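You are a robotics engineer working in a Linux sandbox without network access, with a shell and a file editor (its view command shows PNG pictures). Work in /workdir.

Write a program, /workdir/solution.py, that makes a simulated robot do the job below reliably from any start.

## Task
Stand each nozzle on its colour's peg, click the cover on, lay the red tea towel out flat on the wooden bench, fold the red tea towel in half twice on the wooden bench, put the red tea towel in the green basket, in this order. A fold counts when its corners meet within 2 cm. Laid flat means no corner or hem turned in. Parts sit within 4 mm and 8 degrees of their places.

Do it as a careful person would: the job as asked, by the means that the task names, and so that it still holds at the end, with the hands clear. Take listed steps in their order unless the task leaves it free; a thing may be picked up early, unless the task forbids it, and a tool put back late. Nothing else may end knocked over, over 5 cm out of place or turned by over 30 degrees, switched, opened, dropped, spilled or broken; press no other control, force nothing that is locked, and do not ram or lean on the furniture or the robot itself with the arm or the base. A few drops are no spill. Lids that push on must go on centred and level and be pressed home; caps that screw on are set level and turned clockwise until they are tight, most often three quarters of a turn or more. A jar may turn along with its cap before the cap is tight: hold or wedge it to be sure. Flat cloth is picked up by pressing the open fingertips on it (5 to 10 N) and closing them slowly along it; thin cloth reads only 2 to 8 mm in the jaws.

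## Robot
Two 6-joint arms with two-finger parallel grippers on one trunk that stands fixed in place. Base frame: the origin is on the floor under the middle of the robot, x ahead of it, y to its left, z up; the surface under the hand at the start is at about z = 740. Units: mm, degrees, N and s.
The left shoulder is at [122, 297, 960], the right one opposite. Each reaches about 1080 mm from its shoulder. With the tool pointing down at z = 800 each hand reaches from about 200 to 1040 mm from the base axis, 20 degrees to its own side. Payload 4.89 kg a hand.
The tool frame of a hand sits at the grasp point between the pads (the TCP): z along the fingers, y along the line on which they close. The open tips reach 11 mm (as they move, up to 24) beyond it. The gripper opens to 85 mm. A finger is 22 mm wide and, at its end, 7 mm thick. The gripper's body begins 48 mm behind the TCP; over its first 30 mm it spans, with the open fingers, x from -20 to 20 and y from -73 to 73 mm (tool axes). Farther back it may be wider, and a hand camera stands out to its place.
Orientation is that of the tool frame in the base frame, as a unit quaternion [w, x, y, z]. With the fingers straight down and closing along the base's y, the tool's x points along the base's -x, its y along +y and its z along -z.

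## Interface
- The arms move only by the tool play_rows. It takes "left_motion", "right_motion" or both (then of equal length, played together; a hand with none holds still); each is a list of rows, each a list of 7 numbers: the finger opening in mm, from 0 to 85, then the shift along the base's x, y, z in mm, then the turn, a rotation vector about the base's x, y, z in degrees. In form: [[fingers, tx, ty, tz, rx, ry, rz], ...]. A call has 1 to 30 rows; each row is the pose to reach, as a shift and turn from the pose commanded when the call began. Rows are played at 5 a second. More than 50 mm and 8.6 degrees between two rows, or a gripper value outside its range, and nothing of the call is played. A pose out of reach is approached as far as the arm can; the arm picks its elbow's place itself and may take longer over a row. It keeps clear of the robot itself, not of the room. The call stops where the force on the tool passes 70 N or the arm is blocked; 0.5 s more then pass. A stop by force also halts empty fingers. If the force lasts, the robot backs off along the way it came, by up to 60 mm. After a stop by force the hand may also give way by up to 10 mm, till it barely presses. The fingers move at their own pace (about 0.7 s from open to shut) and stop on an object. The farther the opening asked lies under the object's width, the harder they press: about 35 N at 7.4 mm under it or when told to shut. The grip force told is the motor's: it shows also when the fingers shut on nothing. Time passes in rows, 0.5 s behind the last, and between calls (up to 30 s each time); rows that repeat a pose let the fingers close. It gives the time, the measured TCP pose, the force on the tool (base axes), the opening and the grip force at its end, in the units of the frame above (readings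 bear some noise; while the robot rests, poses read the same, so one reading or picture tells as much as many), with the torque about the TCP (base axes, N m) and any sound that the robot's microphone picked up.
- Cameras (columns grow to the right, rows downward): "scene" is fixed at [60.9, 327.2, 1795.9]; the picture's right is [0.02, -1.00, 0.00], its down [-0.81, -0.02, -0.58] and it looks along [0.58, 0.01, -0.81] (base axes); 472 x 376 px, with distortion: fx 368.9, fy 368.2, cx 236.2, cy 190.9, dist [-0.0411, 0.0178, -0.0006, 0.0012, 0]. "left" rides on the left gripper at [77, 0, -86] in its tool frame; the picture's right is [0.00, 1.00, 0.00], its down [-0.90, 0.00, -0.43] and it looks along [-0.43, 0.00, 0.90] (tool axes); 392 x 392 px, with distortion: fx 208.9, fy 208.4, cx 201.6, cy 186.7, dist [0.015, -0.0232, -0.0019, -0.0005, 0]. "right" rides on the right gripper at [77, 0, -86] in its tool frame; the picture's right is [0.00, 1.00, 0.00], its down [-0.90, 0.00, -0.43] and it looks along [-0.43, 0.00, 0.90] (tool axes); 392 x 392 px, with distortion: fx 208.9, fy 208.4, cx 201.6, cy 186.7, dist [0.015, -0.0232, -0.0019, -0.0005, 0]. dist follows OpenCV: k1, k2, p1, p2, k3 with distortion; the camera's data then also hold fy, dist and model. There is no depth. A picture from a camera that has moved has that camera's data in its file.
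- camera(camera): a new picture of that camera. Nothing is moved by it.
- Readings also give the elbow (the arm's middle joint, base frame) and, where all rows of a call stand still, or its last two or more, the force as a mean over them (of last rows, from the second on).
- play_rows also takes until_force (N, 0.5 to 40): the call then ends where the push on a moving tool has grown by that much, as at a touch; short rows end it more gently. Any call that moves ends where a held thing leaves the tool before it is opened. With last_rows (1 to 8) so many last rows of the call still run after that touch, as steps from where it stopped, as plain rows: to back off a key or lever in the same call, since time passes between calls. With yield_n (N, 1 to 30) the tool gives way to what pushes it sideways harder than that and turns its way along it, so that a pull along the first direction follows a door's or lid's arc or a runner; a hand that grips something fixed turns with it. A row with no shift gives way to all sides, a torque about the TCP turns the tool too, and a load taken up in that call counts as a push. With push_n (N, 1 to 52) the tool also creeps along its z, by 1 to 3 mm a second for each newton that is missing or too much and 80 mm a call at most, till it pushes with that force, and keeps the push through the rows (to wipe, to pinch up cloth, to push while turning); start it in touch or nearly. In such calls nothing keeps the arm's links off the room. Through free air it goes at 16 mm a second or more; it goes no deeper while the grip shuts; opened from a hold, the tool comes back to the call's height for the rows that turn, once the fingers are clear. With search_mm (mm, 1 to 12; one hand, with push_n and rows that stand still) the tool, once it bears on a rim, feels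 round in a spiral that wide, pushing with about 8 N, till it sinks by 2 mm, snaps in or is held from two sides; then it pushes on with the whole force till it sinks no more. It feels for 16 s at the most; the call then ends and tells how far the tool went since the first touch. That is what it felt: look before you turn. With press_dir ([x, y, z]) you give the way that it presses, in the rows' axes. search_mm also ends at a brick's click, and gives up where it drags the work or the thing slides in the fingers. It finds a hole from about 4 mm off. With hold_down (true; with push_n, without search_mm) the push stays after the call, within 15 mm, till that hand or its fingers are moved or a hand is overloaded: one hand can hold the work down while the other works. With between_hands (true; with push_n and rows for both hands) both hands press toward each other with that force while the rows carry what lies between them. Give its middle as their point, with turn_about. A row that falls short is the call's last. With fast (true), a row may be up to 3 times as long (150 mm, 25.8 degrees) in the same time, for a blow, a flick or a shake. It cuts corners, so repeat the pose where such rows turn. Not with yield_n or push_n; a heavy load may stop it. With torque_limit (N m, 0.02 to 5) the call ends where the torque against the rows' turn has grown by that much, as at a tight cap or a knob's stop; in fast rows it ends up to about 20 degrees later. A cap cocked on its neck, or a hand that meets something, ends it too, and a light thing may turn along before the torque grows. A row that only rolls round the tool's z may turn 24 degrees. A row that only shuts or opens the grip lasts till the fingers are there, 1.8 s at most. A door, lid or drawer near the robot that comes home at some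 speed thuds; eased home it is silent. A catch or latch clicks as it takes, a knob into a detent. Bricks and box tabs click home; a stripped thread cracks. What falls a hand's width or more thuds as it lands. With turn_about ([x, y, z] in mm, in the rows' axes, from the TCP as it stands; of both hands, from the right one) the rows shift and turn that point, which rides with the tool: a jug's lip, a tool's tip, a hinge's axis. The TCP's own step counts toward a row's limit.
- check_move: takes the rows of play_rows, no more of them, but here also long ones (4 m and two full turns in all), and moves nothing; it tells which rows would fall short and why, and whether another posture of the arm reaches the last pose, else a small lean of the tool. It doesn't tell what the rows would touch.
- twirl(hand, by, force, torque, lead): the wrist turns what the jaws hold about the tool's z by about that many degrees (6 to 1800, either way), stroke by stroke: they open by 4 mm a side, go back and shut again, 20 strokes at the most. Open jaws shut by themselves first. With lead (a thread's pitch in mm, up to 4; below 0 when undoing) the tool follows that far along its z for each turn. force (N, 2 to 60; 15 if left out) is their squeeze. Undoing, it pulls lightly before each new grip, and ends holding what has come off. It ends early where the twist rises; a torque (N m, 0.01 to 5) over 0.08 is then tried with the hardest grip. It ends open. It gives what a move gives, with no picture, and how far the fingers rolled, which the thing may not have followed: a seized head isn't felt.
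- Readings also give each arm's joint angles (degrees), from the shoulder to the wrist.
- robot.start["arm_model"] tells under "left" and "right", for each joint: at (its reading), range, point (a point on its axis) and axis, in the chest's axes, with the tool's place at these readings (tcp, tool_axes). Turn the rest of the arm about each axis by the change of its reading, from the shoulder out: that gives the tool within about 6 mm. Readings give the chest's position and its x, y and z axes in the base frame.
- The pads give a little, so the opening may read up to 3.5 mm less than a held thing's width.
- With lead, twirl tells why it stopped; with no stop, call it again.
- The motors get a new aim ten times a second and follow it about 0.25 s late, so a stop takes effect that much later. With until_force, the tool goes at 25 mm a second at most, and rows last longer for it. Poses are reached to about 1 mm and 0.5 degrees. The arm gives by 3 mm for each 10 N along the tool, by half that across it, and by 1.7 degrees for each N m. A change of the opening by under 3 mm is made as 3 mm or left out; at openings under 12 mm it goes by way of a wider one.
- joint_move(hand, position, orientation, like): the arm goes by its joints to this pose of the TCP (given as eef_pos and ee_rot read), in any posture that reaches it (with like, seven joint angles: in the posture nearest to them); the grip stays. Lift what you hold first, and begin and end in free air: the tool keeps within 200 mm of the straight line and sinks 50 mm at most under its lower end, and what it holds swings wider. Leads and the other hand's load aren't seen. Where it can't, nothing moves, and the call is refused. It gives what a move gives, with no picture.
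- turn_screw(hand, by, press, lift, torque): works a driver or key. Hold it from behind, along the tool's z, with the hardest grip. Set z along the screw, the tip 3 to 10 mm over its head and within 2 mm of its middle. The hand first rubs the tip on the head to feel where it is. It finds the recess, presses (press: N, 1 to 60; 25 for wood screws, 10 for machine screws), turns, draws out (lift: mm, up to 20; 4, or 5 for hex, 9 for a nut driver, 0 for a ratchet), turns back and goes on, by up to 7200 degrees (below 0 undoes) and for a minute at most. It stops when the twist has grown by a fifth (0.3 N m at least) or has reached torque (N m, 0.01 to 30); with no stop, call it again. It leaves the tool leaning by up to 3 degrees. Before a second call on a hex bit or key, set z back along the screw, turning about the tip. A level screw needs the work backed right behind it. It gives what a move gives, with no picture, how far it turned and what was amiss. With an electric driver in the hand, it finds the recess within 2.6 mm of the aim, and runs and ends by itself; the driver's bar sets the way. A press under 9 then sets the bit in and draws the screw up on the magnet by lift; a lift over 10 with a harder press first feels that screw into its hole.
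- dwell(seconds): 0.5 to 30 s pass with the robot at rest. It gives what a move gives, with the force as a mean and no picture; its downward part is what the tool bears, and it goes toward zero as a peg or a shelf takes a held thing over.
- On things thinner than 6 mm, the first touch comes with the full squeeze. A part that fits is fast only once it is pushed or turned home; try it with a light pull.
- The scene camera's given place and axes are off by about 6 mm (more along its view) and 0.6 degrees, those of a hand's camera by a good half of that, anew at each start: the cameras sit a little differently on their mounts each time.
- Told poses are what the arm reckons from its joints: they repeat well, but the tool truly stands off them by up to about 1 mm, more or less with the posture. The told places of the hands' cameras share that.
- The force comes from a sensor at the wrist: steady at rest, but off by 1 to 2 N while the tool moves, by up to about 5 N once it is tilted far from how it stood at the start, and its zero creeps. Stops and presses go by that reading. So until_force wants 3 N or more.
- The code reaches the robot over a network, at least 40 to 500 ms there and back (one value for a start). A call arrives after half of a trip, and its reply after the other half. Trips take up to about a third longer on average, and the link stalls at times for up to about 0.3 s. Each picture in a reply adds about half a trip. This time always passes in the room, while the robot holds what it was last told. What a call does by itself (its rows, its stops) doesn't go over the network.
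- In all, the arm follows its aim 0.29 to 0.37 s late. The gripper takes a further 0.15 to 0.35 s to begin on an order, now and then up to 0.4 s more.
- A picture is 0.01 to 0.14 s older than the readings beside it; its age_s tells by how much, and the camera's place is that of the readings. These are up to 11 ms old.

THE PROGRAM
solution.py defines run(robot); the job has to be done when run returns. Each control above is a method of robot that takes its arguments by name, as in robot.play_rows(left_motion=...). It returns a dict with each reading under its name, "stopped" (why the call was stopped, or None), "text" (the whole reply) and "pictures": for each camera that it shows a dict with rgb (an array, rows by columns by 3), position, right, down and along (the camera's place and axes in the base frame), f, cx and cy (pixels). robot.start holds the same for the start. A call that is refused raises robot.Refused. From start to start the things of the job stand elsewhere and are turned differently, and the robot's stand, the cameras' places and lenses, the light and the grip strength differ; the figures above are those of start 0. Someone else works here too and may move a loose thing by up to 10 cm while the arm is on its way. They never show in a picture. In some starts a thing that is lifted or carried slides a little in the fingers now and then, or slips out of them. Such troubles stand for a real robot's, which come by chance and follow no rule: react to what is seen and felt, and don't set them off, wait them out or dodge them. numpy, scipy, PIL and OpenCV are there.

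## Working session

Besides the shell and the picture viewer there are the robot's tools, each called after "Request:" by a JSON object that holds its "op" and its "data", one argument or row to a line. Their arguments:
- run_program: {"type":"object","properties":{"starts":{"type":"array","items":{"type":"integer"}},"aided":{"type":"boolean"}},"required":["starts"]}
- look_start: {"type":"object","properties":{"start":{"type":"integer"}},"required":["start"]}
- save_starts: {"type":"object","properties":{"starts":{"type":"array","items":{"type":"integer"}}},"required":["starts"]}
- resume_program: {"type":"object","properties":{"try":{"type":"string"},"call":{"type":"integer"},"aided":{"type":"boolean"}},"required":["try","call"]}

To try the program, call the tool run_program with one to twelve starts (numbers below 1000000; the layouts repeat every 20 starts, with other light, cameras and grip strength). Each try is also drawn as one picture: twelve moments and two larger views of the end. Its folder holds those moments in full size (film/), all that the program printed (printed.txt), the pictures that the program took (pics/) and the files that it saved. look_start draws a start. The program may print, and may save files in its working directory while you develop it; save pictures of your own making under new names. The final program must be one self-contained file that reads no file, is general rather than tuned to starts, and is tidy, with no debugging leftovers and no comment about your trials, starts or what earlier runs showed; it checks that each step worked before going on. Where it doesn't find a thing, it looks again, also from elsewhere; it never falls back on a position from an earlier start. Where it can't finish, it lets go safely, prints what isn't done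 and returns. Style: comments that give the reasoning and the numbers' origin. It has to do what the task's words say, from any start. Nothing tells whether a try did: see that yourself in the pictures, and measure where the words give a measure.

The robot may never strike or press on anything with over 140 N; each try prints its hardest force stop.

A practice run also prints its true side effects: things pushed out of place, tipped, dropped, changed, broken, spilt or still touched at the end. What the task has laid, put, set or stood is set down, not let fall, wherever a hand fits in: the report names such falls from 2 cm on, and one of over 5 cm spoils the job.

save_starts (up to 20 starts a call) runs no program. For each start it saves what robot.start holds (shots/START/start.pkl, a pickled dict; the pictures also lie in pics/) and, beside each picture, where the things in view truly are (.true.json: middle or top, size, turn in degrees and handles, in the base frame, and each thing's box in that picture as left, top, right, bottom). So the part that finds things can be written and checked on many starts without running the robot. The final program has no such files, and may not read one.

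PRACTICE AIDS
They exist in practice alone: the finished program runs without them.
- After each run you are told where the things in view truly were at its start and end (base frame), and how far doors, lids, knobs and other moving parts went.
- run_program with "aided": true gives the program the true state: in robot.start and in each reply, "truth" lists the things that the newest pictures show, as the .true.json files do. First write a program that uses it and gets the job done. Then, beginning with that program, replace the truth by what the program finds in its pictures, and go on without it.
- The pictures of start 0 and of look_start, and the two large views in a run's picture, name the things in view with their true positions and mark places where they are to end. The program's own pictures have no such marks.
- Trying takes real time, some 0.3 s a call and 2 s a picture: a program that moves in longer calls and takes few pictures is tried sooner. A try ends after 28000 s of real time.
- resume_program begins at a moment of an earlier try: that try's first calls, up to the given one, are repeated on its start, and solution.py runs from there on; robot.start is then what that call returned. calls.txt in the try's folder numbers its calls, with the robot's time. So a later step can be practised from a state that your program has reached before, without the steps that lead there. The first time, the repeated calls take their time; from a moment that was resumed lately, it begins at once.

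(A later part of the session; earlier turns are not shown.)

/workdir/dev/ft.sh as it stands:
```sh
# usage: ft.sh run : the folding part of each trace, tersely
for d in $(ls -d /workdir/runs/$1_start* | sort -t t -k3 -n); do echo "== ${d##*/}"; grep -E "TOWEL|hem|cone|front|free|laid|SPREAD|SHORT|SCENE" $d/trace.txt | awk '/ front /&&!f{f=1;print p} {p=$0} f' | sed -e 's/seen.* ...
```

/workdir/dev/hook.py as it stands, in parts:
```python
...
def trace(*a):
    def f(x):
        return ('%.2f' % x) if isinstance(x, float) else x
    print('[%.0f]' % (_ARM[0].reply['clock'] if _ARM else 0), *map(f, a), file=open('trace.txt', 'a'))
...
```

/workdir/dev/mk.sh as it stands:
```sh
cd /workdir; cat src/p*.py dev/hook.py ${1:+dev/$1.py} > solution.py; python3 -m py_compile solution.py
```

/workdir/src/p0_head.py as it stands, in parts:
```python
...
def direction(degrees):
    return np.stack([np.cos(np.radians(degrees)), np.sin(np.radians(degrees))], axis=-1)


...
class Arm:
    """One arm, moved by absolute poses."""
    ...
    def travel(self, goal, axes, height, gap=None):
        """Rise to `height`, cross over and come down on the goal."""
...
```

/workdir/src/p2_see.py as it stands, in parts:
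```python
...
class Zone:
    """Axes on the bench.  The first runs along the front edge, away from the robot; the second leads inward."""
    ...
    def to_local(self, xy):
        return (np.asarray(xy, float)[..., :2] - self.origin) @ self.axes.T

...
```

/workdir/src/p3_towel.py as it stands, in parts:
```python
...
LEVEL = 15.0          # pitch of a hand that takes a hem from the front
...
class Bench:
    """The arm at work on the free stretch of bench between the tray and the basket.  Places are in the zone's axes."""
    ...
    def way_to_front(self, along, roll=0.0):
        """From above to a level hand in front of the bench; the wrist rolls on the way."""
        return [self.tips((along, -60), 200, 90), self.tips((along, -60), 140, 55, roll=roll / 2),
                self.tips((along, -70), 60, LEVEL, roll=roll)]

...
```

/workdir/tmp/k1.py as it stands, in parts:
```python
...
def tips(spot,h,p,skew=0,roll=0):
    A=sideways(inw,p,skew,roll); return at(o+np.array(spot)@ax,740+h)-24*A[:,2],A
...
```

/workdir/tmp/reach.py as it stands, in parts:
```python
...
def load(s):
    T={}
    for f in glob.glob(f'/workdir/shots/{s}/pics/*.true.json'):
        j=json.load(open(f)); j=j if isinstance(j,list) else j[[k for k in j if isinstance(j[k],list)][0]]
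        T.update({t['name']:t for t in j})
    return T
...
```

```bash
cd /workdir; cat src/p1_case.py; cat dev/q.py dev/rs.py dev/calls.py dev/from.py dev/zoom.py dev/kin.py
```

```text
# ------------------------------------------------------------------------------------------- nozzles and cover

# Sizes of the parts, measured in close pictures.  Profiles are (height, radius) from the foot up.
TRAY = BENCH + 4.0
CASE_FLOOR = TRAY + 16.0
CASE_RADIUS = 65.0
RING = 38.8                                             # the six pegs stand on a ring of this radius
PEG = [(0, 16.0), (0.1, 10.0), (26, 3.0)]               # on its coloured disc
NOZZLE = [(0, 15.5), (8, 15.5), (10, 14.0), (44, 6.0)]
COVER_HEIGHT = 81.0                                     # with the knob
KNOB_RADIUS, KNOB_HEIGHT = 12.0, 16.0

# Hue range and least saturation of each paint; wood and the steel tray stay under a saturation of 0.45.
PAINTS = {"red": (-20, 9, 0.42), "orange": (10, 32, 0.55), "yellow": (37, 70, 0.45),
          "green": (95, 175, 0.28), "blue": (200, 242, 0.35), "purple": (250, 330, 0.28)}


def paint_blobs(view, colour):
    """Masks of the separate patches of one paint."""
    low, high, saturation = PAINTS[colour]
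    hsv = view.hsv()
    mask = ((hsv[..., 0] - low) % 360 < high - low) & (hsv[..., 1] > saturation) & (hsv[..., 2] > 0.1)
    labels, count = ndimage.label(ndimage.binary_opening(mask))
    sizes = np.bincount(labels.ravel())
    blobs = []
    for label in range(1, count + 1):
        if 30 < sizes[label] < 9000:
            # The parts are nearly convex, and the hull takes in a nozzle's dark mouth.
            hull = cv2.convexHull(cv2.findNonZero((labels == label).astype(np.uint8)))
            blob = cv2.fillConvexPoly(np.zeros(mask.shape, np.uint8), hull, 1) > 0
            if sizes[label] > 0.6 * blob.sum():
                blobs.append(blob)
    return blobs


def middle_of(mask):
    moments = cv2.moments(mask.astype(np.float32))
    return np.array([moments["m10"], moments["m01"]]) / max(moments["m00"], 1e-9)


def silhouette(view, foot, profile, axis=UP):
    """How a turned solid with its foot at this point looks in the view."""
    across = unit(np.cross(axis, [0.6, 0.8, 0.001]))
    ring = direction(np.arange(0, 360, 12)) @ np.array([across, np.cross(axis, across)])
    rims = [view.pixels(foot + height * np.asarray(axis) + radius * ring) for height, radius in profile]
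    fine = np.zeros([3 * size for size in view.rgb.shape[:2]], np.uint8)
    for pair in zip(rims, rims[1:]):
        hull = cv2.convexHull(np.round((np.vstack(pair) * 3 + 1) * 16).astype(np.int32))
        cv2.fillConvexPoly(fine, hull, 255, shift=4)
    return cv2.resize(fine, view.rgb.shape[1::-1], interpolation=cv2.INTER_AREA).astype(np.float32) / 255


def overlap(model, mask):
    return float(np.minimum(model, mask).sum() / max(np.maximum(model, mask).sum(), 1))


def fit_upright(view, blob, z, profile):
    """Where an upright solid on the plane z stands if the blob is its picture, and how well the shapes agree."""
    seen = view.on_plane(middle_of(blob), z + 10)
    xy = seen.copy()
    for _ in range(3):
        model = silhouette(view, at(xy, z), profile)
        if model.sum() < 10:
            return xy, 0.0
        xy = xy + seen - view.on_plane(middle_of(model), z + 10)
    return xy, overlap(silhouette(view, at(xy, z), profile), blob)


def disc_centre(view, xy):
    """Centre a guess on the rim of a peg's disc, where the colour changes fastest toward the white floor."""
    rgb = view.rgb.astype(np.float32) + 4
    tint = rgb / rgb.sum(axis=2, keepdims=True)
    spokes, radii = direction(np.arange(0, 360, 10)), np.arange(12.0, 20.1, 0.5)
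    for _ in range(4):
        samples = view.sample(tint, at(xy + radii[None, :, None] * spokes[:, None], CASE_FLOOR))
        change = (np.diff(samples, axis=1) ** 2).sum(axis=2) + 1e-12
        rim = change @ (radii[1:] - 0.25) / change.sum(axis=1)
        xy = xy + 2 * (rim - rim.mean()) @ spokes / len(spokes)
    return xy


class Case:
    """The case as one view shows it: its `centre` and each colour's `peg`."""

    def __init__(self, view, blobs):
        self.view = view
        self.seen = {colour: fit_upright(view, blob, CASE_FLOOR, PEG)[0] for colour, blob in blobs.items()}
        self.from_above = distance(view.position[:2], np.mean(list(self.seen.values()), axis=0)) < 25
        if self.from_above:
            self.seen = {colour: disc_centre(view, xy) for colour, xy in self.seen.items()}
        self.centre = np.mean(list(self.seen.values()), axis=0)
        # The pegs make a regular hexagon, which averages out the error of each.
        angles = {colour: heading(xy - self.centre) for colour, xy in self.seen.items()}
        phase = heading(direction(6 * np.array(list(angles.values()))).sum(axis=0)) / 6
        self.peg = {colour: self.centre + RING * direction(angle - wrap(angle - phase, 60))
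                    for colour, angle in angles.items()}
        self.error = max(distance(self.peg[colour], self.seen[colour]) for colour in self.peg)

    def mouth(self, colour):
        """Brightness at the place of a seated nozzle's tip, over that of the paint round it."""
        value = self.view.hsv()[..., 2]
        tip = np.array([circle(self.peg[colour], CASE_FLOOR + NOZZLE[-1][0], radius) for radius in (0.5, 1.5, 2.5)])
        paint = circle(self.peg[colour], CASE_FLOOR + 10, 12.5)[None]
        return float(np.percentile(self.view.sample(value, tip), 20) / np.median(self.view.sample(value, paint)))

    def empty(self):
        """Colours with no nozzle seated: a nozzle shows its dark mouth, where a bare peg is as bright as its disc."""
        return [colour for colour in PAINTS if self.mouth(colour) > 0.65]


def case_in(view):
    """Six patches of different paints on a ring of the right size, or None."""
    blobs = {colour: sorted(paint_blobs(view, colour), key=np.sum, reverse=True) for colour in PAINTS}
    if not all(blobs.values()):
        return None
    spots = {colour: np.array([view.on_plane(middle_of(blob), CASE_FLOOR + 8) for blob in found])
             for colour, found in blobs.items()}
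    best = None
    for four in itertools.product(*(spots[colour] for colour in ("yellow", "green", "blue", "purple"))):
        rough = np.mean(four, axis=0)
        if distance(four, rough).max() > 1.5 * RING:
            continue
        # Of each paint take the largest patch there; the pale rim of the orange disc can pass for red.
        chosen = {colour: blobs[colour][np.argmax(distance(spots[colour], rough) < 1.7 * RING)] for colour in PAINTS}
        case = Case(view, chosen)
        # The leaflet's drawing of the case stands high over the bench, so its ring comes out too wide.
        if case.error < (best.error if best else 6):
            best = case
    return best


SURVEY = BENCH + 340.0     # the fingers pass over the leaflet, the tallest thing on the bench (265 mm)
CLEAR = BENCH + 120.0      # the fingers pass over the cover on its case (90 mm)


def search_places(arm):
    """Places all over the arm's reach; a picture from the survey height covers some 600 mm."""
    return [arm.axis + reach * direction(angle)
            for reach, angle in [(450, -22), (450, 15), (650, -15), (480, -45), (650, 15), (450, 50)]]


def measure_case(arm, near, yaw=None, z=CLEAR + 25):
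    """The case from straight above, if it is about there."""
    yaw = arm.outward(near) if yaw is None else yaw
    for _ in range(3):
        # The picture ends 16 degrees behind the vertical, so stand back a little to keep every tip in it.
        case = case_in(arm.look_down_on(near - 6 * direction(yaw), z, yaw))
        if case is None or case.from_above:
            return case
        near = case.centre
    return None


def find_case(arm, near=None, yaw=None):
    """Measure the case where it last was, or else search for it from high up."""
    case = None if near is None else measure_case(arm, near, yaw)
    for place in search_places(arm):
        if case:
            break
        rough = case_in(arm.look_down_on(place, SURVEY, height=SURVEY))
        case = rough and measure_case(arm, rough.centre)
    if case is None:
        raise Failed("the nozzle case was not found")
    return case


def calibrate(arm, case):
    """Find how the camera sits on its mount (some 3 mm off its told place) from four views of the pegs.

    Turning the hand round the case tells the camera's shift, and a second height tells its tilt.
    """
    middle = arm.outward(case.centre)
    cases = [case] + [measure_case(arm, case.centre, middle + turn, z)
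                      for z, turn in [(CLEAR + 10, 95), (CLEAR + 130, 30), (CLEAR + 10, -75)]]
    cases = [other for other in cases if other and distance(other.centre, case.centre) < 15]
    colours = list(PAINTS)
    pixels = [other.view.pixels(at([other.seen[colour] for colour in colours], CASE_FLOOR)) for other in cases]

    def misfit(values):
        mount, pegs = values[:6], at(values[6:].reshape(6, 2), CASE_FLOOR)
        errors = [(View(other.view.picture, mount).pixels(pegs) - seen).ravel() / 0.4
                  for other, seen in zip(cases, pixels)]
        return np.concatenate(errors + [mount / [3, 3, 3, 0.4, 0.4, 0.4]])

    guess = np.concatenate([arm.mount] + [case.peg[colour] for colour in colours])
    fit = least_squares(misfit, guess, loss="soft_l1")
    arm.mount = fit.x[:6]
    trace("calibration", arm.mount, len(cases), np.sqrt(np.mean(fit.fun ** 2)) * 0.4, fit.x[6:].reshape(6, 2).mean(0),
          distance(fit.x[6:].reshape(6, 2), fit.x[6:].reshape(6, 2).mean(0)))


def loose_nozzles(view, colour, case, least):
    """Places outside the case where the view may show the nozzle of this colour standing."""
    blobs, places = paint_blobs(view, colour), []
    for blob in blobs:
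        xy, agreement = fit_upright(view, blob, TRAY, NOZZLE)
        if agreement > least and CASE_RADIUS + 8 < distance(xy, case.centre) < 450:
            # A red check of the towel has others round it; a nozzle stands alone.
            around = silhouette(view, at(xy, TRAY + 10), [(0, 42), (1, 42)]) > 0.5
            if sum((other & around).any() for other in blobs) == 1:
                places.append(xy)
    return places


def agreed(sightings):
    """A place that two views give alike.  What is drawn on the leaflet stands higher and shifts between views."""
    for first, second in itertools.combinations(sightings, 2):
        for p, q in itertools.product(first, second):
            if distance(p, q) < 5:
                return (p + q) / 2
    return None


def find_cover(views, case, near=None):
    """The clear cover shows by its edges only: search for the centre round which its circles fit all views."""
    rims = [(TRAY, CASE_RADIUS, 1.0), (TRAY + COVER_HEIGHT, KNOB_RADIUS, 0.6),
            (TRAY + COVER_HEIGHT - KNOB_HEIGHT, KNOB_RADIUS, 0.4)]
    middle, half = (case.centre, 380) if near is None else (near, 120)
    steps = np.arange(-half, half + 1.0)
    grid = middle + np.stack(np.meshgrid(steps, steps), axis=-1)
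    score = np.zeros(grid.shape[:2], np.float32)
    for view in views:
        grey = np.log(cv2.cvtColor(view.rgb, cv2.COLOR_RGB2GRAY).astype(np.float32) + 8)
        for z, radius, weight in rims:
            plan = cv2.GaussianBlur(view.sample(grey, at(grid, z)), (0, 0), 1.5)
            dx, dy = cv2.Sobel(plan, -1, 1, 0) / 8, cv2.Sobel(plan, -1, 0, 1) / 8
            # Edge directions with doubled angles, so that light-to-dark and dark-to-light count alike; faint
            # edges count nearly as much as strong ones.
            strength = dx * dx + dy * dy + 0.006 ** 2
            span = np.arange(-radius - 4, radius + 5)
            x, y = np.meshgrid(span, span)
            band = np.exp(-0.5 * (np.hypot(x, y) - radius) ** 2)
            band *= weight / band.sum() / np.maximum(x * x + y * y, 1)
            score += cv2.filter2D((dx * dx - dy * dy) / strength, -1, band * (x * x - y * y))
            score += cv2.filter2D(2 * dx * dy / strength, -1, band * 2 * x * y)
    score[distance(grid, case.centre) < 2 * CASE_RADIUS - 8] = 0
    peak = np.unravel_index(np.argmax(score), score.shape)
    return grid[peak], float(score[peak] / len(views))


def grasp_yaw(arm, xy, obstacles):
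    """The heading that keeps the open fingers and their links farthest from (centre, radius) obstacles."""
    def room(yaw):
        hand = xy + np.outer([-55, -30, 30, 55], direction(yaw + 90))
        return min([distance(hand, centre).min() - radius for centre, radius in obstacles] + [45])
    middle = arm.outward(xy)
    return max(middle + np.arange(-90, 90, 5), key=lambda yaw: room(yaw) - 0.02 * abs(yaw - middle))


def survey_tray(arm, case, colours):
    """Places of the loose nozzles and of the cover.  Views are added round the case until all are seen twice."""
    back = unit(arm.axis - case.centre)
    views, sightings = [], {colour: [] for colour in colours}
    # The camera looks ahead, so it stands on the robot's side of what it is to see.
    for nearer, side in [(190, 60), (190, -60), (90, 0), (270, 0), (140, 150), (140, -170), (0, -70), (0, 70)]:
        place = case.centre + nearer * back + side * left_of(back)
        place = arm.axis + unit(place - arm.axis) * max(distance(place, arm.axis), 300)
        views.append(arm.look_down_on(place, SURVEY - 30, gap=85, height=SURVEY - 30))
        for colour in colours:
            sightings[colour].append(loose_nozzles(views[-1], colour, case, 0.52))
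        places = {colour: agreed(sightings[colour]) for colour in colours}
        places = {colour: xy for colour, xy in places.items() if xy is not None}
        cover, score = find_cover(views[-2:], case)
        trace("survey", list(places), cover, score)
        if len(views) > 1 and len(places) == len(colours) and score > 0.9:
            break
    return places, cover


def pick_nozzle(arm, colour, xy, yaw, case):
    """Take the nozzle by its foot, the only part of it that is not a cone.  Returns whether it is held."""
    gap = 42.0
    for turn in (0, 90, 45):
        axes = downward(arm.easy_yaw(xy, yaw + turn))
        arm.travel(at(xy, TRAY + 100), axes, CLEAR, gap)
        # It may have been moved while the arm was on its way.
        seen = [place for place in loose_nozzles(arm.look(), colour, case, 0.68) if distance(place, xy) < 10]
        if not seen:
            return False
        trace(colour, "nozzle", seen[0], distance(seen[0], xy))
        xy = seen[0]
        # The foot is only 8 mm high, so feel for the surface.  An early touch is the tray's rim or a neighbour.
        touch = at(xy, TRAY + tip_reach(gap))
        arm.move((touch + 55 * UP, axes), (touch + 11 * UP, axes), step=20)
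        arm.move((touch - 8 * UP, axes), step=3, rest=0, until_force=4)
        trace("touch", arm.position - touch)
        if arm.position[2] < touch[2] + 2:
            arm.move((at(xy, arm.position[2] + 2.5), axes), rest=0)
            if 26 < arm.grip(20) < 33:
                return True
            arm.grip(gap)
    return False


def place_nozzle(arm, colour, case):
    """Lower the held nozzle over its peg.  Returns the case as last seen."""
    def yaw():
        # The nozzles leave 8 mm between neighbours, so one finger goes inside the ring and one outside.
        return arm.easy_yaw(case.centre, heading(case.peg[colour] - case.centre) + 90)

    case = find_case(arm, case.centre, yaw())
    trace("case", case.centre, case.error, np.array([case.mouth(c) * 10 for c in PAINTS]), arm.gap)
    if arm.gap < 26:
        return case
    axes = downward(yaw())
    seat = at(case.peg[colour], CASE_FLOOR + 1 + tip_reach(31))
    arm.travel(seat + 45 * UP, axes, CLEAR - 20)
    arm.move((seat + 14 * UP, axes), step=15)
    arm.move((seat - 4 * UP, axes), step=3, rest=0, until_force=4)
    trace("set", arm.position - seat, arm.gap)
    arm.grip(41)
    arm.move((arm.position + 55 * UP, None), step=20, rest=0)
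    return case


def stand_nozzles(arm):
    """Returns the filled case and where the cover was seen."""
    case = find_case(arm)
    calibrate(arm, case)
    case = find_case(arm, case.centre)
    for _ in range(4):
        places, cover = survey_tray(arm, case, case.empty())
        for colour in list(places):
            xy = places.pop(colour)
            obstacles = [(other, 16) for other in places.values()] + [(cover, CASE_RADIUS), (case.centre, 45)]
            if pick_nozzle(arm, colour, xy, grasp_yaw(arm, xy, obstacles), case):
                case = place_nozzle(arm, colour, case)
        case = find_case(arm, case.centre)
        trace("case", case.centre, case.error, np.array([case.mouth(c) * 10 for c in PAINTS]))
        if not case.empty():
            return case, cover
    raise Failed("no nozzle stands on these pegs: " + ", ".join(case.empty()))


def locate_cover(arm, case, near):
    """The loose cover from straight above.  If it is not where it was seen, the tray is surveyed again."""
    for _ in range(5):
        cover, score = find_cover([arm.look_down_on(near, CLEAR + 40, gap=60)], case, near)
        trace("cover", cover, score)
        if score > 0.8 and distance(cover, near) < 6:
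            return cover
        near = cover if score > 0.6 else survey_tray(arm, case, [])[1]
    raise Failed("the cover was not found")


def take_knob(arm, xy, foot):
    """Grip the knob of the cover whose rim stands at the height `foot`.  Returns whether it is held."""
    yaw = arm.outward(xy)
    knob = at(xy, foot + COVER_HEIGHT - KNOB_HEIGHT + 2 + tip_reach(2 * KNOB_RADIUS))
    # Each grip centres the cover along the line on which the fingers close, so two at right angles centre it fully.
    arm.travel(knob, downward(yaw + 45), CLEAR + 10, gap=45)
    arm.grip(15)
    arm.grip(45)
    arm.go((knob, downward(yaw - 45)))
    return holds_knob(arm.grip(0))


def holds_knob(gap):
    return abs(gap - 2 * KNOB_RADIUS) < 4


def press_cover(arm, case):
    """Set the held cover on the case and press it home.  Returns whether its catch was heard to snap."""
    # The cover's rim rides 9.5 mm over the tray on the case's catch, which takes about 30 N.
    seat = at(case.centre, TRAY + 9.5 + COVER_HEIGHT - KNOB_HEIGHT + 2 + tip_reach(2 * KNOB_RADIUS))
    arm.go((seat + 14 * UP, None), step=12)
    arm.move((seat - 8 * UP, None), step=3, until_force=5)
    trace("cover touch", arm.position - seat, arm.gap)
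    if arm.position[2] > seat[2] + 3.5:
        return False
    for push in (20, 36, 45):
        arm.play([(0, arm.commanded, arm.axes)] * 7, push_n=push)
        trace("push", push, arm.position - seat, arm.force, arm.reply.get("heard"))
        if "snap" in str(arm.reply.get("heard")):
            return True
    return False


def click_cover(arm, case, near):
    """Carry the cover over the nozzles and click it on."""
    for _ in range(3):
        near = locate_cover(arm, case, near)
        if take_knob(arm, near, TRAY):
            break
        arm.grip(45)
    else:
        raise Failed("the cover could not be picked up")
    lifted = arm.commanded[2] + 75      # the rim clears the nozzles' tips, 60 mm over the tray
    for _ in range(3):
        arm.go((at(arm.commanded[:2], lifted), None), step=15)
        arm.go((at(case.centre, lifted), None), step=25)
        arm.look()
        if holds_knob(arm.gap) and press_cover(arm, case):
            arm.grip(45)
            arm.go((at(arm.commanded[:2], CLEAR + 30), None), rest=0)
            return
    raise Failed("the cover did not click on")


def park(arm):
    """Draw the idle hand up and back along its own arm, out of the other one's way."""
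    goal = arm.axis + 400 * unit(arm.position[:2] - arm.axis)
    arm.travel(at(goal, SURVEY + 30), arm.axes, SURVEY + 30)
"usage: q.py test 'python list of dicts' : build solution.py and set the queue of variants for the next resumes"
import sys,json,glob,os
n=max(int(os.path.basename(d)[:3]) for d in glob.glob('/workdir/runs/*'))+1
json.dump(dict(first=n,v=eval(sys.argv[2])),open('/workdir/tmp/queue.json','w'))
os.system('cd /workdir; cat src/p*.py dev/hook.py dev/rs.py dev/%s.py > solution.py; python3 -m py_compile solution.py'%sys.argv[1]); print('first',n)
import glob, json
def resumed(robot, run='030'):
    "a Bench rebuilt from the last plan of an earlier try, and the next variant of the queue"
    arm = Arm(robot, 'left'); fs = sorted(glob.glob('/workdir/runs/%s_start%d/v*.pkl' % (run, start_no())))
    d = [d for d in (pickle.load(open(f, 'rb')) for f in fs) if 'zone' in d][-1]
    arm.mount = d['mount']; bench = Bench.__new__(Bench); bench.arm = arm; bench.zone = Zone(*d['zone'])
    bench.case = np.array([bench.zone.tray - 85, 277.])
    n = int(os.getcwd().split('/')[-1][:3]); q = json.load(open('/workdir/tmp/queue.json'))
    v = q['v'][(n - q['first']) % len(q['v'])]; trace('VARIANT', v)
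    return bench, v
"usage: calls.py run pattern [nth] : the call number at which the nth matching trace line was written"
import sys,glob,re
for d in sorted(glob.glob(f'/workdir/runs/{sys.argv[1]}_start*'),key=lambda d:int(d.split('start')[-1])):
    L=[l for l in open(d+'/trace.txt') if re.search(sys.argv[2],l)]; k=int(sys.argv[3]) if len(sys.argv)>3 else 0
    if len(L)<=max(k,0): continue
    t=float(L[k][1:L[k].index(']')]); C=[l.split() for l in open(d+'/calls.txt')]
    c=[x for x in C if x[3]=='play_rows' and float(x[1])<t+0.6][-1]; print(d.split('/')[-1],c[0],c[1])
"usage: from.py run scale tag count [starts] : views from the one before the first with this tag"
import sys,glob,cv2,numpy as np,os,pickle
run,scale,tag,n=sys.argv[1],float(sys.argv[2]),sys.argv[3],int(sys.argv[4])
ds=sorted(glob.glob(f'/workdir/runs/{run}_start*'),key=lambda d:int(d.split('start')[-1]))
if len(sys.argv)>5: ds=[d for d in ds if d.split('start')[-1] in sys.argv[5].split(',')]
rows=[]
for d in ds:
    fs=sorted(glob.glob(d+'/v*.jpg'),key=lambda f:int(os.path.basename(f)[1:-4])); k=[i for i,f in enumerate(fs) if os.path.exists(f[:-3]+'pkl') and pickle.load(open(f[:-3]+'pkl','rb'))['tag'].startswith(tag)]
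    if not k: continue
    ims=[]
    for f in fs[max(k[0]-1,0):k[0]-1+n]:
        im=cv2.imread(f); cv2.putText(im,d.split('start')[-1]+'/'+os.path.basename(f)[1:-4],(5,34),0,1.2,(255,255,0),3)
        ims.append(cv2.resize(im,None,fx=scale,fy=scale,interpolation=cv2.INTER_AREA))
    rows.append(ims)
h,w=rows[0][0].shape[:2]; M=np.zeros((h*len(rows),w*max(map(len,rows)),3),np.uint8)
for y,r in enumerate(rows):
    for x,i in enumerate(r): M[y*h:y*h+h,x*w:x*w+w]=cv2.resize(i,(w,h))
cv2.imwrite('/workdir/tmp/a.png',M); print(M.shape)
"usage: zoom.py scale a0 a1 b0 b1 percol run/start/view ... : plan crops at full detail"
import sys,pickle,cv2,numpy as np
sys.path.insert(0,'/workdir/dev')
exec(open('/workdir/src/p0_head.py').read()); trace=lambda *a:None; CASE_RADIUS=70
exec(open('/workdir/src/p2_see.py').read())
s=float(sys.argv[1]); a0,a1,b0,b1,n=map(int,sys.argv[2:7]); ims=[]
for it in sys.argv[7:]:
    r,st,v=it.split('/'); d=pickle.load(open(f'/workdir/runs/{r}_start{st}/v{int(v):02d}.pkl','rb'))
    view=View(d['picture'],d['mount'])
    if 'zone' in d:
        z=Zone(*d['zone']); g=np.stack(np.meshgrid(np.arange(a0,a1,1/s),np.arange(b0,b1,1/s),indexing='ij'),-1)
        w=view.pixels(at(z.to_base(g),CLOTH)).astype(np.float32); im=cv2.remap(view.rgb,w[...,0],w[...,1],cv2.INTER_CUBIC)[:,:,::-1].copy()
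        t=d['truth'].get('red tea towel')
        if t:
            for i,q in enumerate(t['own_corners']):
                q=z.to_local(view.on_plane(view.pixels(q),CLOTH)); p=(int((q[1]-b0)*s),int((q[0]-a0)*s)); cv2.circle(im,p,2,(255,0,0),-1); cv2.putText(im,str(i),(p[0]+3,p[1]),0,.5,(255,0,0),1)
    else:
        im=cv2.resize(view.rgb[:,:,::-1],(int((b1-b0)*s),int((a1-a0)*s)),interpolation=cv2.INTER_CUBIC)
    im=cv2.resize(im,(int((b1-b0)*s),int((a1-a0)*s)))
    cv2.putText(im,it+' '+d['tag'],(3,14),0,.5,(0,255,255),1); ims.append(im)
while len(ims)%n: ims.append(ims[0]*0)
M=np.vstack([np.hstack(ims[i:i+n]) for i in range(0,len(ims),n)]); cv2.imwrite('/workdir/tmp/a.png',M); print(M.shape)
import pickle,numpy as np
from scipy.spatial.transform import Rotation as R
st=pickle.load(open('/workdir/shots/0/start.pkl','rb'))
M=st['arm_model']['left']
def fk(q,M=M,pts=False):
    T=np.eye(4); P=[]
    for i in range(len(M['axis'])):
        r=R.from_rotvec(np.array(M['axis'][i])*(q[i]-M['at'][i]),degrees=True).as_matrix(); p=np.array(M['point'][i],float)
        P.append(T[:3,:3]@p+T[:3,3]+[0,0,960])
        S=np.eye(4); S[:3,:3]=r; S[:3,3]=p-r@p; T=T@S
    p=T[:3,:3]@np.array(M['tcp'])+T[:3,3]+[0,0,960]; A=T[:3,:3]@np.array(M['tool_axes']).T
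    return (p,A,np.array(P)) if pts else (p,A)
if False:
    for k in M: print(k,np.round(M[k],2).tolist())
from scipy.optimize import least_squares
def ik(p,A,q0):
    idx=[0,1,3,4,5,6]
    def full(x):
        q=np.zeros(7); q[idx]=x; return q
    def res(x):
        pp,AA=fk(full(x)); return np.r_[pp-p,R.from_matrix(AA@A.T).as_rotvec(degrees=True)*5,(x-q0[idx])*0.003]
    r=least_squares(res,q0[idx]); return full(r.x),np.linalg.norm(r.fun[:6])
def margin(p,A):
    "mm of reach to spare for the left arm (analytic, elbow-up, joint 5 > 0)"
    w=p-241.9*A[:,2]-np.array([60,420,960.]); r=np.hypot(w[0],w[1]); h=np.arctan2(w[1],w[0])+np.arcsin(min(1,127/r))
    e=np.array([np.cos(h),np.sin(h),0]); n=np.array([-e[1],e[0],0])
    j5=np.cross(A[:,2],n); j5/=np.linalg.norm(j5); w1=w-100*j5
    return 832-np.hypot(w1@e,w1[2])
```

```bash
cd /workdir; sh dev/ft.sh 039 "SCENE|laid|hem" 130 | head -120
```

```text
== 039_start0
TOWEL 7 overhang [[145,415],[-146,410],[-148,-19],[143,-12]] [1,1,-8,-10] 0.98 9 
front [-143.5 -20.4 143.6 -14.1] [429.3 430.2]
TOWEL 8 doubled_h [[142,268],[-113,395],[-172,-12],[-149,-35]] [1,1,-28,9] 0.61 29 
cone [-114.9 393.8] [ 8.4 56.7] [-126.5 -40.2] 4.44
TOWEL 9 doubled_h [[145,274],[-105,419],[-177,-9],[-160,-8]] [1,1,-2,11] 0.62 31 
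cone [-110.1 416.9] [ 9. 56.6] [-126.7 -16.9] 2.89
TOWEL 10 fold_twic [[-112,13],[-112,14],[-124,225],[-106,235]] [1,3,192,190] 0.25 196 
free end [-108.1 0. ] [ 0.3 57.3] 118.80 9.28
TOWEL 11 fold_twic [[-112,14],[-111,15],[-112,15],[-101,20]] [1,3,13,23] 0.23 50 
SPREAD folded 13 25 [[-112,14,1],[-111,15,3],[-112,15,13],[-101,20,23]] 0.23 50
TOWEL 12 finish [[-112,14],[-111,15],[-112,15],[-101,20]] [1,3,13,23] 0.23 50 
TOWEL 13 draw_in [[-105,33],[-105,34],[-106,34],[-96,41]] [1,3,12,23] 0.22 50 
TOWEL 14 overhang [[-110,-22],[-108,-22],[-110,-25],[-100,-17]] [-6,-2,7,13] 0.22 41 
front [-107.5 -24.3 3.5 -24. ] [212.3 210. ]
SPREAD slid 12 22 [[-110,-22,-6],[-108,-22,-2],[-110,-25,7],[-100,-17,13]] 0.22 41
SPREAD END 16 19 [[-34,-139,5],[-30,-140,6],[-36,-134,9],[-30,-124,16]] 0.22 47
== 039_start1
TOWEL 16 overhang [[148,406],[-143,398],[-144,-20],[148,-14]] [1,1,-25,-22] 0.95 5 
front [-144.5 -31. 148.5 -16. ] [430. 422.]
TOWEL 17 doubled_h [[142,247],[-75,382],[-143,-19],[-149,-55]] [27,1,-28,-12] 0.58 39 
cone [-98.5 378.4] [12.3 56. ] [-140.1 -53.7] 28.87
TOWEL 18 doubled_h [[146,271],[-67,407],[-149,-15],[-146,-38]] [27,1,-3,35] 0.61 35 
cone [-95.2 403.9] [ 9.9 56.4] [-118.5 -29.6] 14.08
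TOWEL 19 doubled_h [[147,277],[-64,416],[-151,-5],[-163,-15]] [27,1,6,29] 0.61 33 
cone [-94.2 412.4] [ 9.9 56.4] [-117.7 -21. ] 4.61
== 039_start2
TOWEL 9 overhang [[150,411],[-142,404],[-144,-24],[147,-16]] [1,1,-10,-13] 0.98 9 
front [-144.5 -27.2 147.5 -14.3] [430.2 423.3]
TOWEL 10 doubled_h [[142,249],[-108,392],[-165,-13],[-102,-33]] [1,1,-30,-33] 0.59 32 
cone [-112.4 388.9] [ 8.5 56.7] [-125.2 -45. ] 5.34
TOWEL 11 doubled_h [[146,267],[-99,419],[-171,-11],[-112,-26]] [1,1,1,-7] 0.62 32 
cone [-107.6 416.1] [ 8.8 56.6] [-122.8 -17.7] 2.26
TOWEL 12 fold_twic [[-87,23],[-115,13],[-119,238],[-59,221]] [1,3,197,205] 0.27 205 
free end [-115.7 0. ] [ 0.9 57.3] 134.16 8.67
TOWEL 13 fold_twic [[-86,23],[-114,14],[-110,6],[-52,6]] [1,2,13,16] 0.24 37 
SPREAD folded 63 64 [[-86,23,1],[-114,14,2],[-110,6,13],[-52,6,16]] 0.24 37
TOWEL 14 finish [[-86,23],[-114,14],[-110,6],[-52,6]] [1,2,13,16] 0.24 37 
TOWEL 15 overhang [[-86,-2],[-115,-12],[-110,-20],[-52,-20]] [1,1,10,12] 0.24 30 
front [-113.5 -24. 16.5 -22.5] [217. 215.5]
SPREAD slid 63 64 [[-86,-2,1],[-115,-12,1],[-110,-20,10],[-52,-20,12]] 0.24 30
SPREAD END 59 60 [[-45,-101,5],[-73,-113,6],[-71,-114,13],[-14,-110,16]] 0.25 29
== 039_start5
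TOWEL 7 overhang [[153,414],[-139,412],[-143,-14],[146,-13]] [1,1,-10,-11] 0.97 14 
front [-145.5 -18.2 141.4 -18.4] [430.4 431.3]
TOWEL 8 doubled_h [[141,265],[-109,400],[-162,-15],[-154,-33]] [1,1,-20,2] 0.60 29 
cone [-114.1 399.4] [ 7.5 56.8] [-118.6 -34.7] 3.33
TOWEL 9 doubled_h [[144,268],[-103,418],[-168,-9],[-165,-12]] [1,1,-1,15] 0.60 30 
cone [-109.7 416.2] [ 8.2 56.7] [-119.9 -17.8] 1.84
== 039_start9
TOWEL 8 overhang [[139,417],[-149,413],[-145,-18],[148,-12]] [2,1,-9,-9] 0.99 6 
front [-144.3 -19.3 146.8 -16.7] [430.1 433. ]
TOWEL 9 doubled_h [[137,277],[-124,403],[-162,-15],[-111,-30]] [2,1,-22,-20] 0.62 32 
cone [-132.4 398.9] [ 4.6 57.1] [-115.2 -34.9] 3.42
TOWEL 10 doubled_h [[138,289],[-120,421],[-167,-10],[-116,-21]] [2,1,-2,3] 0.63 33 
cone [-130.5 417.1] [ 5.1 57.1] [-117.2 -16.8] 1.37
TOWEL 11 fold_twic [[-78,18],[-125,15],[-120,213],[-69,223]] [1,1,193,200] 0.28 200 
free end [-128.8 0. ] [ 2.9 57.2] 136.96 10.76
TOWEL 12 fold_twic [[-78,18],[-126,17],[-124,12],[-73,11]] [1,1,3,18] 0.25 24 
SPREAD folded 54 57 [[-78,18,1],[-126,17,1],[-124,12,3],[-73,11,18]] 0.25 24
TOWEL 13 finish [[-78,18],[-126,17],[-124,12],[-73,11]] [1,1,3,18] 0.25 24 
TOWEL 14 overhang [[-69,-14],[-116,-19],[-114,-24],[-62,-22]] [-1,-3,-1,15] 0.24 23 
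front [-117.8 -24. 10.3 -25.6] [210.3 215.4]
SPREAD slid 55 57 [[-69,-14,-1],[-116,-19,-3],[-114,-24,-1],[-62,-22,15]] 0.24 23
SPREAD END 57 58 [[-84,-84,5],[-127,-63,5],[-126,-66,8],[-75,-86,18]] 0.26 30
== 039_start11
TOWEL 7 overhang [[141,418],[-147,410],[-139,-19],[150,-14]] [2,1,-10,-3] 0.98 7 
front [-139.4 -19.2 147.8 -16.9] [427. 434.1]
TOWEL 8 doubled_h [[141,280],[-123,401],[-154,-23],[-135,-41]] [2,1,-15,12] 0.63 28 
cone [-131.7 397.2] [ 3.7 57.2] [-107.9 -36.3] 3.39
TOWEL 9 doubled_h [[142,291],[-119,418],[-159,-13],[-144,-22]] [2,1,-1,22] 0.64 29 
cone [-129.1 414.3] [ 4.2 57.1] [-108.5 -19.3] 0.35
TOWEL 10 fold_twic [[-132,16],[-125,17],[-119,235],[-113,252]] [2,3,193,190] 0.29 201 
free end [-130.9 0. ] [ 3.9 57.2] 137.16 18.33
TOWEL 11 fold_twic [[-132,16],[-126,17],[-122,15],[-131,23]] [2,3,3,16] 0.26 35 
SPREAD folded 12 18 [[-132,16,2],[-126,17,3],[-122,15,3],[-131,23,16]] 0.26 35
TOWEL 12 finish [[-132,16],[-126,17],[-122,15],[-131,23]] [2,3,3,16] 0.26 35 
TOWEL 13 overhang [[-122,-25],[-115,-24],[-113,-27],[-121,-20]] [-6,-2,-2,12] 0.26 28 
front [-123.6 -22.8 21.3 -26.7] [210.1 211.6]
SPREAD slid 11 19 [[-122,-25,-6],[-115,-24,-2],[-113,-27,-2],[-121,-20,12]] 0.26 28
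SPREAD END 14 20 [[-123,-71,5],[-117,-74,7],[-115,-71,8],[-115,-61,20]] 0.26 29
== 039_start13
TOWEL 7 overhang [[151,418],[-141,413],[-145,-13],[147,-11]] [1,1,-9,-11] 0.99 7 
front [-145.5 -21.4 141.5 -14.6] [433.5 429.6]
TOWEL 8 doubled_h [[147,264],[-107,400],[-164,-13],[-135,-37]] [1,1,-24,-19] 0.61 32 
cone [-111.5 397.9] [ 8.4 56.7] [-123.3 -36.1] 4.82
TOWEL 9 doubled_h [[149,275],[-102,419],[-170,-9],[-145,-28]] [1,1,1,18] 0.62 32 
cone [-107.6 417. ] [ 8.8 56.6] [-122.3 -16.9] 2.51
TOWEL 10 fold_twic [[-99,37],[-112,16],[-121,221],[-77,224]] [1,3,191,208] 0.26 208 
free end [-122.6 0. ] [ 5.3 57.1] 127.54 13.59
TOWEL 11 fold_twic [[-100,37],[-113,16],[-123,11],[-76,-1]] [1,2,6,13] 0.23 29 
SPREAD folded 49 49 [[-100,37,1],[-113,16,2],[-123,11,6],[-76,-1,13]] 0.23 29
TOWEL 12 finish [[-100,37],[-113,16],[-123,11],[-76,-1]] [1,2,6,13] 0.23 29 
TOWEL 13 draw_in [[-87,49],[-95,27],[-105,21],[-56,15]] [1,2,5,12] 0.23 29 
TOWEL 14 overhang [[-94,4],[-102,-17],[-112,-22],[-63,-32]] [1,-3,-2,8] 0.23 28 
front [-113.6 -25.9 17.4 -35.5] [219.1 211.5]
SPREAD slid 50 51 [[-94,4,1],[-102,-17,-3],[-112,-22,-2],[-63,-32,8]] 0.23 28
SPREAD END 50 50 [[-58,-88,5],[-75,-108,7],[-83,-107,14],[-34,-117,13]] 0.24 33
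== 039_start19
TOWEL 16 overhang [[137,411],[-154,406],[-147,-24],[145,-14]] [1,1,-6,-11] 0.99 7 
front [-145.5 -18.1 146.7 -24.2] [423.9 433.4]
TOWEL 17 doubled_h [[134,277],[-128,398],[-168,-18],[-158,-26]] [1,1,-24,9] 0.62 28 
cone [-131.6 395.5] [ 5. 57.1] [-117.6 -38.4] 3.01
TOWEL 18 doubled_h [[136,291],[-123,421],[-173,-11],[-165,-2]] [1,1,4,15] 0.64 29 
cone [-129.2 417.6] [ 5.5 57. ] [-118.7 -16.4] -2.72
TOWEL 19 fold_twic [[-124,6],[-134,17],[-125,237],[-113,244]] [1,3,195,187] 0.30 198 
free end [-134.8 0. ] [ 4.1 57.2] 144.48 9.00
TOWEL 20 fold_twic [[-125,7],[-134,17],[-126,10],[-127,25]] [1,4,14,21] 0.26 41 
SPREAD folded 18 27 [[-125,7,1],[-134,17,4],[-126,10,14],[-127,25,21]] 0.26 41
TOWEL 21 finish [[-125,7],[-134,17],[-126,10],[-127,25]] [1,4,14,21] 0.26 41 
TOWEL 22 draw_in [[-119,25],[-130,35],[-120,28],[-122,44]] [1,4,13,21] 0.27 41 
TOWEL 23 overhang [[-113,-22],[-125,-16],[-112,-27],[-116,-10]] [-8,2,6,16] 0.26 31 
front [-115.4 -28.3 24.6 -20.1] [213.1 211.2]
SPREAD slid 17 27 [[-113,-22,-8],[-125,-16,2],[-112,-27,6],[-116,-10,16]] 0.26 31
SPREAD END 26 30 [[-99,-105,5],[-107,-94,7],[-100,-97,13],[-99,-78,20]] 0.26 30
```

```bash
cd /workdir; for s in $(seq 0 19); do f=$(ls -t runs/*_start$s/trace.txt 2>/dev/null | xargs grep -l "room" | head -1); echo "$s $(grep -h room $f | head -1) $(grep -h BASKET $f | head -1 | cut -c1-120)"; done
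```

```text
0 [35] room -160.00 171.88 -5.88 [35] BASKET [341.3 218.8] [244.4 310.5] [2.4 2. ] -0.72 zone [ -30.9 -399. ] -45.10 -160.00
1 [31] room -151.00 209.55 -34.55 [31] BASKET [355.6 221.1] [248.9 309.2] [1.2 1. ] 0.15 zone [ -35.5 -397.6] -44.44 -151.00
2 [38] room -147.00 134.94 44.06 [38] BASKET [277.7 188. ] [242.3 308.4] [-1.9  0.4] -0.54 zone [ -33.2 -398.3] -44.87 -147.00
3 [38] room -148.00 277.48 -99.48 [38] BASKET [406.1 235. ] [256.1 310.1] [4.5 1.1] 0.87 zone [ -35.4 -397.5] -44.44 -148.00
4 [31] room -151.00 269.01 0 [31] BASKET [402.  213.7] [252.5 309.3] [ 5.7 -0. ] 0.53 zone [ -31.7 -398. ] -44.74 -151.00
5 [32] room -149.00 184.29 -7.29 [32] BASKET [307.5 215.9] [245.9 309.7] [1.2 0.2] -0.82 zone [ -32.6 -398.9] -45.02 -149.00
6 [33] room -150.00 193.75 0 [33] BASKET [319.1 192.6] [248.  312.2] [9.9 2.1] -0.26 zone [ -32.5 -399. ] -44.86 -150.00
7  
8  
9 [30] room -160.00 199.24 -33.24 [30] BASKET [363.6 207.8] [247.  308.5] [-0.1  1.2] -0.10 zone [ -34.  -398.8] -44.87 -160.00
10  
11 [29] room -148.00 114.12 63.88 [29] BASKET [278.1 215.6] [241.9 308.2] [0.3 1.6] -0.12 zone [ -34.7 -395.8] -44.56 -148.00
12  
13 [34] room -149.00 216.36 -39.36 [34] BASKET [345.4 202.8] [249.9 310.2] [ 1.9 -1.7] 0.21 zone [ -32.7 -400.5] -44.89 -149.00
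14  
15  
16 [32] room -148.00 154.82 33.18 [32] BASKET [301.9 204.7] [244.  309.8] [ 7.8 -1.6] 0.54 zone [ -32.6 -399. ] -44.53 -148.00
17  
18  
19 [31] room -150.00 129.62 46.38 [31] BASKET [261.9 180.7] [240.9 308.2] [-0.9  0.6] -0.59 zone [ -31.5 -397.3] -45.01 -150.00
```

```bash
cd /workdir; python3 dev/zoom.py 0.75 -230 230 -70 450 3 039/0/7 039/0/8 039/0/9 039/9/8 039/9/9 039/9/10
```

```text
(690, 1170, 3)
```

View /workdir/tmp/a.png

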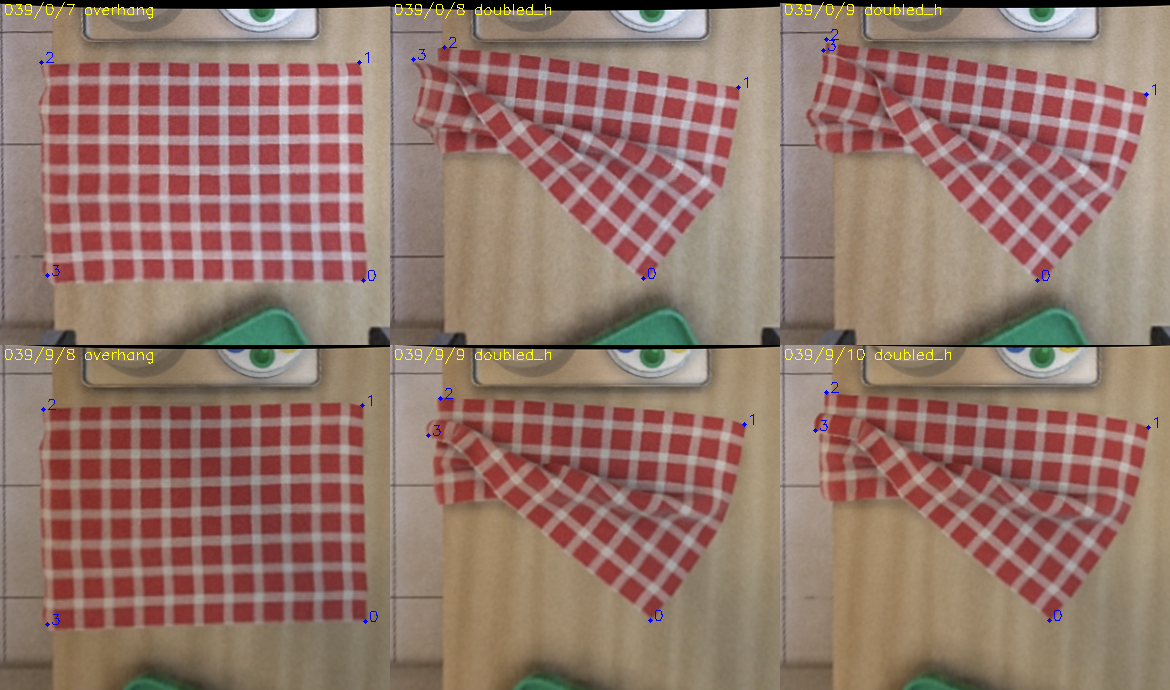

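```bash
cd /workdir; cat > tmp/k2.py <<'E'
import pickle,json,glob,numpy as np
for s in range(20):
    st=pickle.load(open(f'shots/{s}/start.pkl','rb')); T={}
    for f in glob.glob(f'shots/{s}/pics/*.true.json'):
        j=json.load(open(f)); j=j if isinstance(j,list) else j.get('things',j)
        for t in j: T[t['name']]=t
    b=T['wooden bench']; ax=np.array(st['arm_model']['left']['point'][0][:2]); A=np.array([[.7071,.7071],[.7071,-.7071]])
    print(s,((ax-np.array(b['top'][:2]))@A.T-[-33,-399]).round(), b['yaw'], end=' | ')
E
python3 tmp/k2.py
cat > dev/t3.py <<'E'
def run(robot):
    import glob
    arm = Arm(robot, 'left'); be = [t for t in robot.start['truth'] if t['name'] == 'wooden bench'][0]
    bench = Bench.__new__(Bench); bench.arm = arm
    bench.zone = Zone(np.array(be['top'][:2]) + np.array([-33 + 26, -399]) @ direction(np.array([45., -45.])), -45.)
    arm.travel(*bench.tips((-100, -60), 200, 90), 1100)
    trace('base', bench.zone.to_local(arm.axis))
    for a in (-150, -120, -90, -40):
        out = []
        for skew in (-10, -5, 0, 5, 10, 15, 20):
            poses = bench.way_to_front(a) + [bench.tips((a, b), 0, LEVEL, 0, skew) for b in (-67, -35, -2)]
            rows = [[60., *map(float, p - arm.commanded), *map(float, Rotation.from_matrix(A @ arm.axes.T).as_rotvec(degrees=True))] for p, A in poses]
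            r = robot.check_move(left_motion=rows)
            out.append(r['text'])
            trace(a, skew, r['text'].replace('\n', ' ')[:400], [k for k in r if k not in ('text', 'pictures', 'stopped')] if a == -150 and skew == -10 else '')
E
sh dev/mk.sh t3
```

```text
0 [-488. -254.] -135.0 | 1 [-487. -353.] -135.0 | 2 [-588. -154.] -135.0 | 3 [-488. -254.] -135.0 | 4 [-488. -254.] -135.0 | 5 [-438. -353.] -135.0 | 6 [-488. -254.] -135.0 | 7 [-488. -254.] -135.0 | 8 [-488. -254.] -135.0 | 9 [-488. -254.] -135.0 | 10 [-488. -254.] -135.0 | 11 [-588. -304.] -135.0 | 12 [-488. -254.] -135.0 | 13 [-588. -203.] -135.0 | 14 [-488. -254.] -135.0 | 15 [-488. -254.] -135.0 | 16 [-587. -254.] -135.0 | 17 [-488. -254.] -135.0 | 18 [-488. -254.] -135.0 | 19 [-487. -353.] -135.0 | 
```

Request:
{"op": "run_program", "data": {
  "starts": [1,5],
  "aided": true
}}

```text
start 1: the program ran to its end; ended at 8 s after 29 calls; force stops 0; side effects: none; picture: runs/040_start1/film.png
truly, at the start (base frame, mm): red piping nozzle middle [548.0, 127.0, 766.0], turned -135.0 degrees; orange piping nozzle middle [438.0, 151.0, 766.0], turned -135.0 degrees; yellow piping nozzle middle [615.0, 59.0, 766.0], turned -135.0 degrees; green piping nozzle middle [481.0, 194.0, 766.0], turned -135.0 degrees; blue piping nozzle middle [573.0, 17.0, 766.0], turned -135.0 degrees; purple piping nozzle middle [506.0, 84.0, 766.0], turned -135.0 degrees; case cover middle [575.0, 264.0, 784.0], turned -135.0 degrees; red tea towel middle [812.0, 389.0, 759.0], its own corners [[909.0, 390.0, 741.0], [893.0, 317.0, 741.0], [693.0, 431.0, 741.0], [820.0, 535.0, 741.0]], 26% lying open; wooden bench top [960.0, 256.0, 740.0], turned -135.0 degrees; towel basket top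 [1059.0, 611.0, 744.0], turned -147.0 degrees; nozzle case middle [685.0, 153.0, 765.0], turned -135.0 degrees; nozzle tray middle [582.0, 161.0, 746.0], turned -135.0 degrees
truly, at the end (base frame, mm): red piping nozzle middle [548.0, 127.0, 766.0], turned -135.0 degrees; orange piping nozzle middle [438.0, 151.0, 766.0], turned -135.0 degrees; yellow piping nozzle middle [615.0, 59.0, 766.0], turned -135.0 degrees; green piping nozzle middle [481.0, 194.0, 766.0], turned -135.0 degrees; blue piping nozzle middle [573.0, 17.0, 766.0], turned -135.0 degrees; purple piping nozzle middle [506.0, 84.0, 766.0], turned -135.0 degrees; case cover middle [575.0, 264.0, 784.0], turned -135.0 degrees; red tea towel middle [812.0, 389.0, 759.0], its own corners [[909.0, 390.0, 741.0], [893.0, 317.0, 741.0], [693.0, 431.0, 741.0], [820.0, 535.0, 741.0]], 26% lying open; wooden bench top [960.0, 256.0, 740.0], turned -135.0 degrees; towel basket top [1059.0, 611.0, 744.0], turned -147.0 degrees; nozzle tray middle [582.0, 161.0, 746.0], turned -135.0 degrees; nozzle case middle [685.0, 153.0, 765.0], turned -135.0 degrees

start 5: the program ran to its end; ended at 9 s after 29 calls; force stops 0; side effects: none; picture: runs/040_start5/film.png
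truly, at the start (base frame, mm): red piping nozzle middle [513.0, 91.0, 766.0], turned -135.0 degrees; orange piping nozzle middle [403.0, 116.0, 766.0], turned -135.0 degrees; yellow piping nozzle middle [580.0, 24.0, 766.0], turned -135.0 degrees; green piping nozzle middle [445.0, 158.0, 766.0], turned -135.0 degrees; blue piping nozzle middle [537.0, -18.0, 766.0], turned -135.0 degrees; purple piping nozzle middle [470.0, 49.0, 766.0], turned -135.0 degrees; case cover middle [540.0, 228.0, 784.0], turned -135.0 degrees; red tea towel middle [777.0, 354.0, 759.0], its own corners [[874.0, 355.0, 741.0], [857.0, 281.0, 741.0], [657.0, 396.0, 741.0], [785.0, 500.0, 741.0]], 26% lying open; wooden bench top [925.0, 221.0, 740.0], turned -135.0 degrees; towel basket top [989.0, 544.0, 744.0], turned -133.0 degrees; nozzle case middle [650.0, 118.0, 765.0], turned -135.0 degrees; nozzle tray middle [547.0, 125.0, 746.0], turned -135.0 degrees; nozzle leaflet middle [896.0, -212.0, 873.0], turned -135.0 degrees
truly, at the end (base frame, mm): red piping nozzle middle [513.0, 91.0, 766.0], turned -135.0 degrees; orange piping nozzle middle [403.0, 116.0, 766.0], turned -135.0 degrees; yellow piping nozzle middle [580.0, 24.0, 766.0], turned -135.0 degrees; green piping nozzle middle [445.0, 158.0, 766.0], turned -135.0 degrees; blue piping nozzle middle [537.0, -18.0, 766.0], turned -135.0 degrees; purple piping nozzle middle [470.0, 49.0, 766.0], turned -135.0 degrees; case cover middle [540.0, 228.0, 784.0], turned -135.0 degrees; red tea towel middle [777.0, 354.0, 759.0], its own corners [[874.0, 355.0, 741.0], [857.0, 281.0, 741.0], [657.0, 396.0, 741.0], [785.0, 500.0, 741.0]], 26% lying open; wooden bench top [925.0, 221.0, 740.0], turned -135.0 degrees; towel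 basket top [989.0, 544.0, 744.0], turned -133.0 degrees; nozzle leaflet middle [896.0, -212.0, 873.0], turned -135.0 degrees; nozzle tray middle [547.0, 125.0, 746.0], turned -135.0 degrees; nozzle case middle [650.0, 118.0, 765.0], turned -135.0 degrees
```

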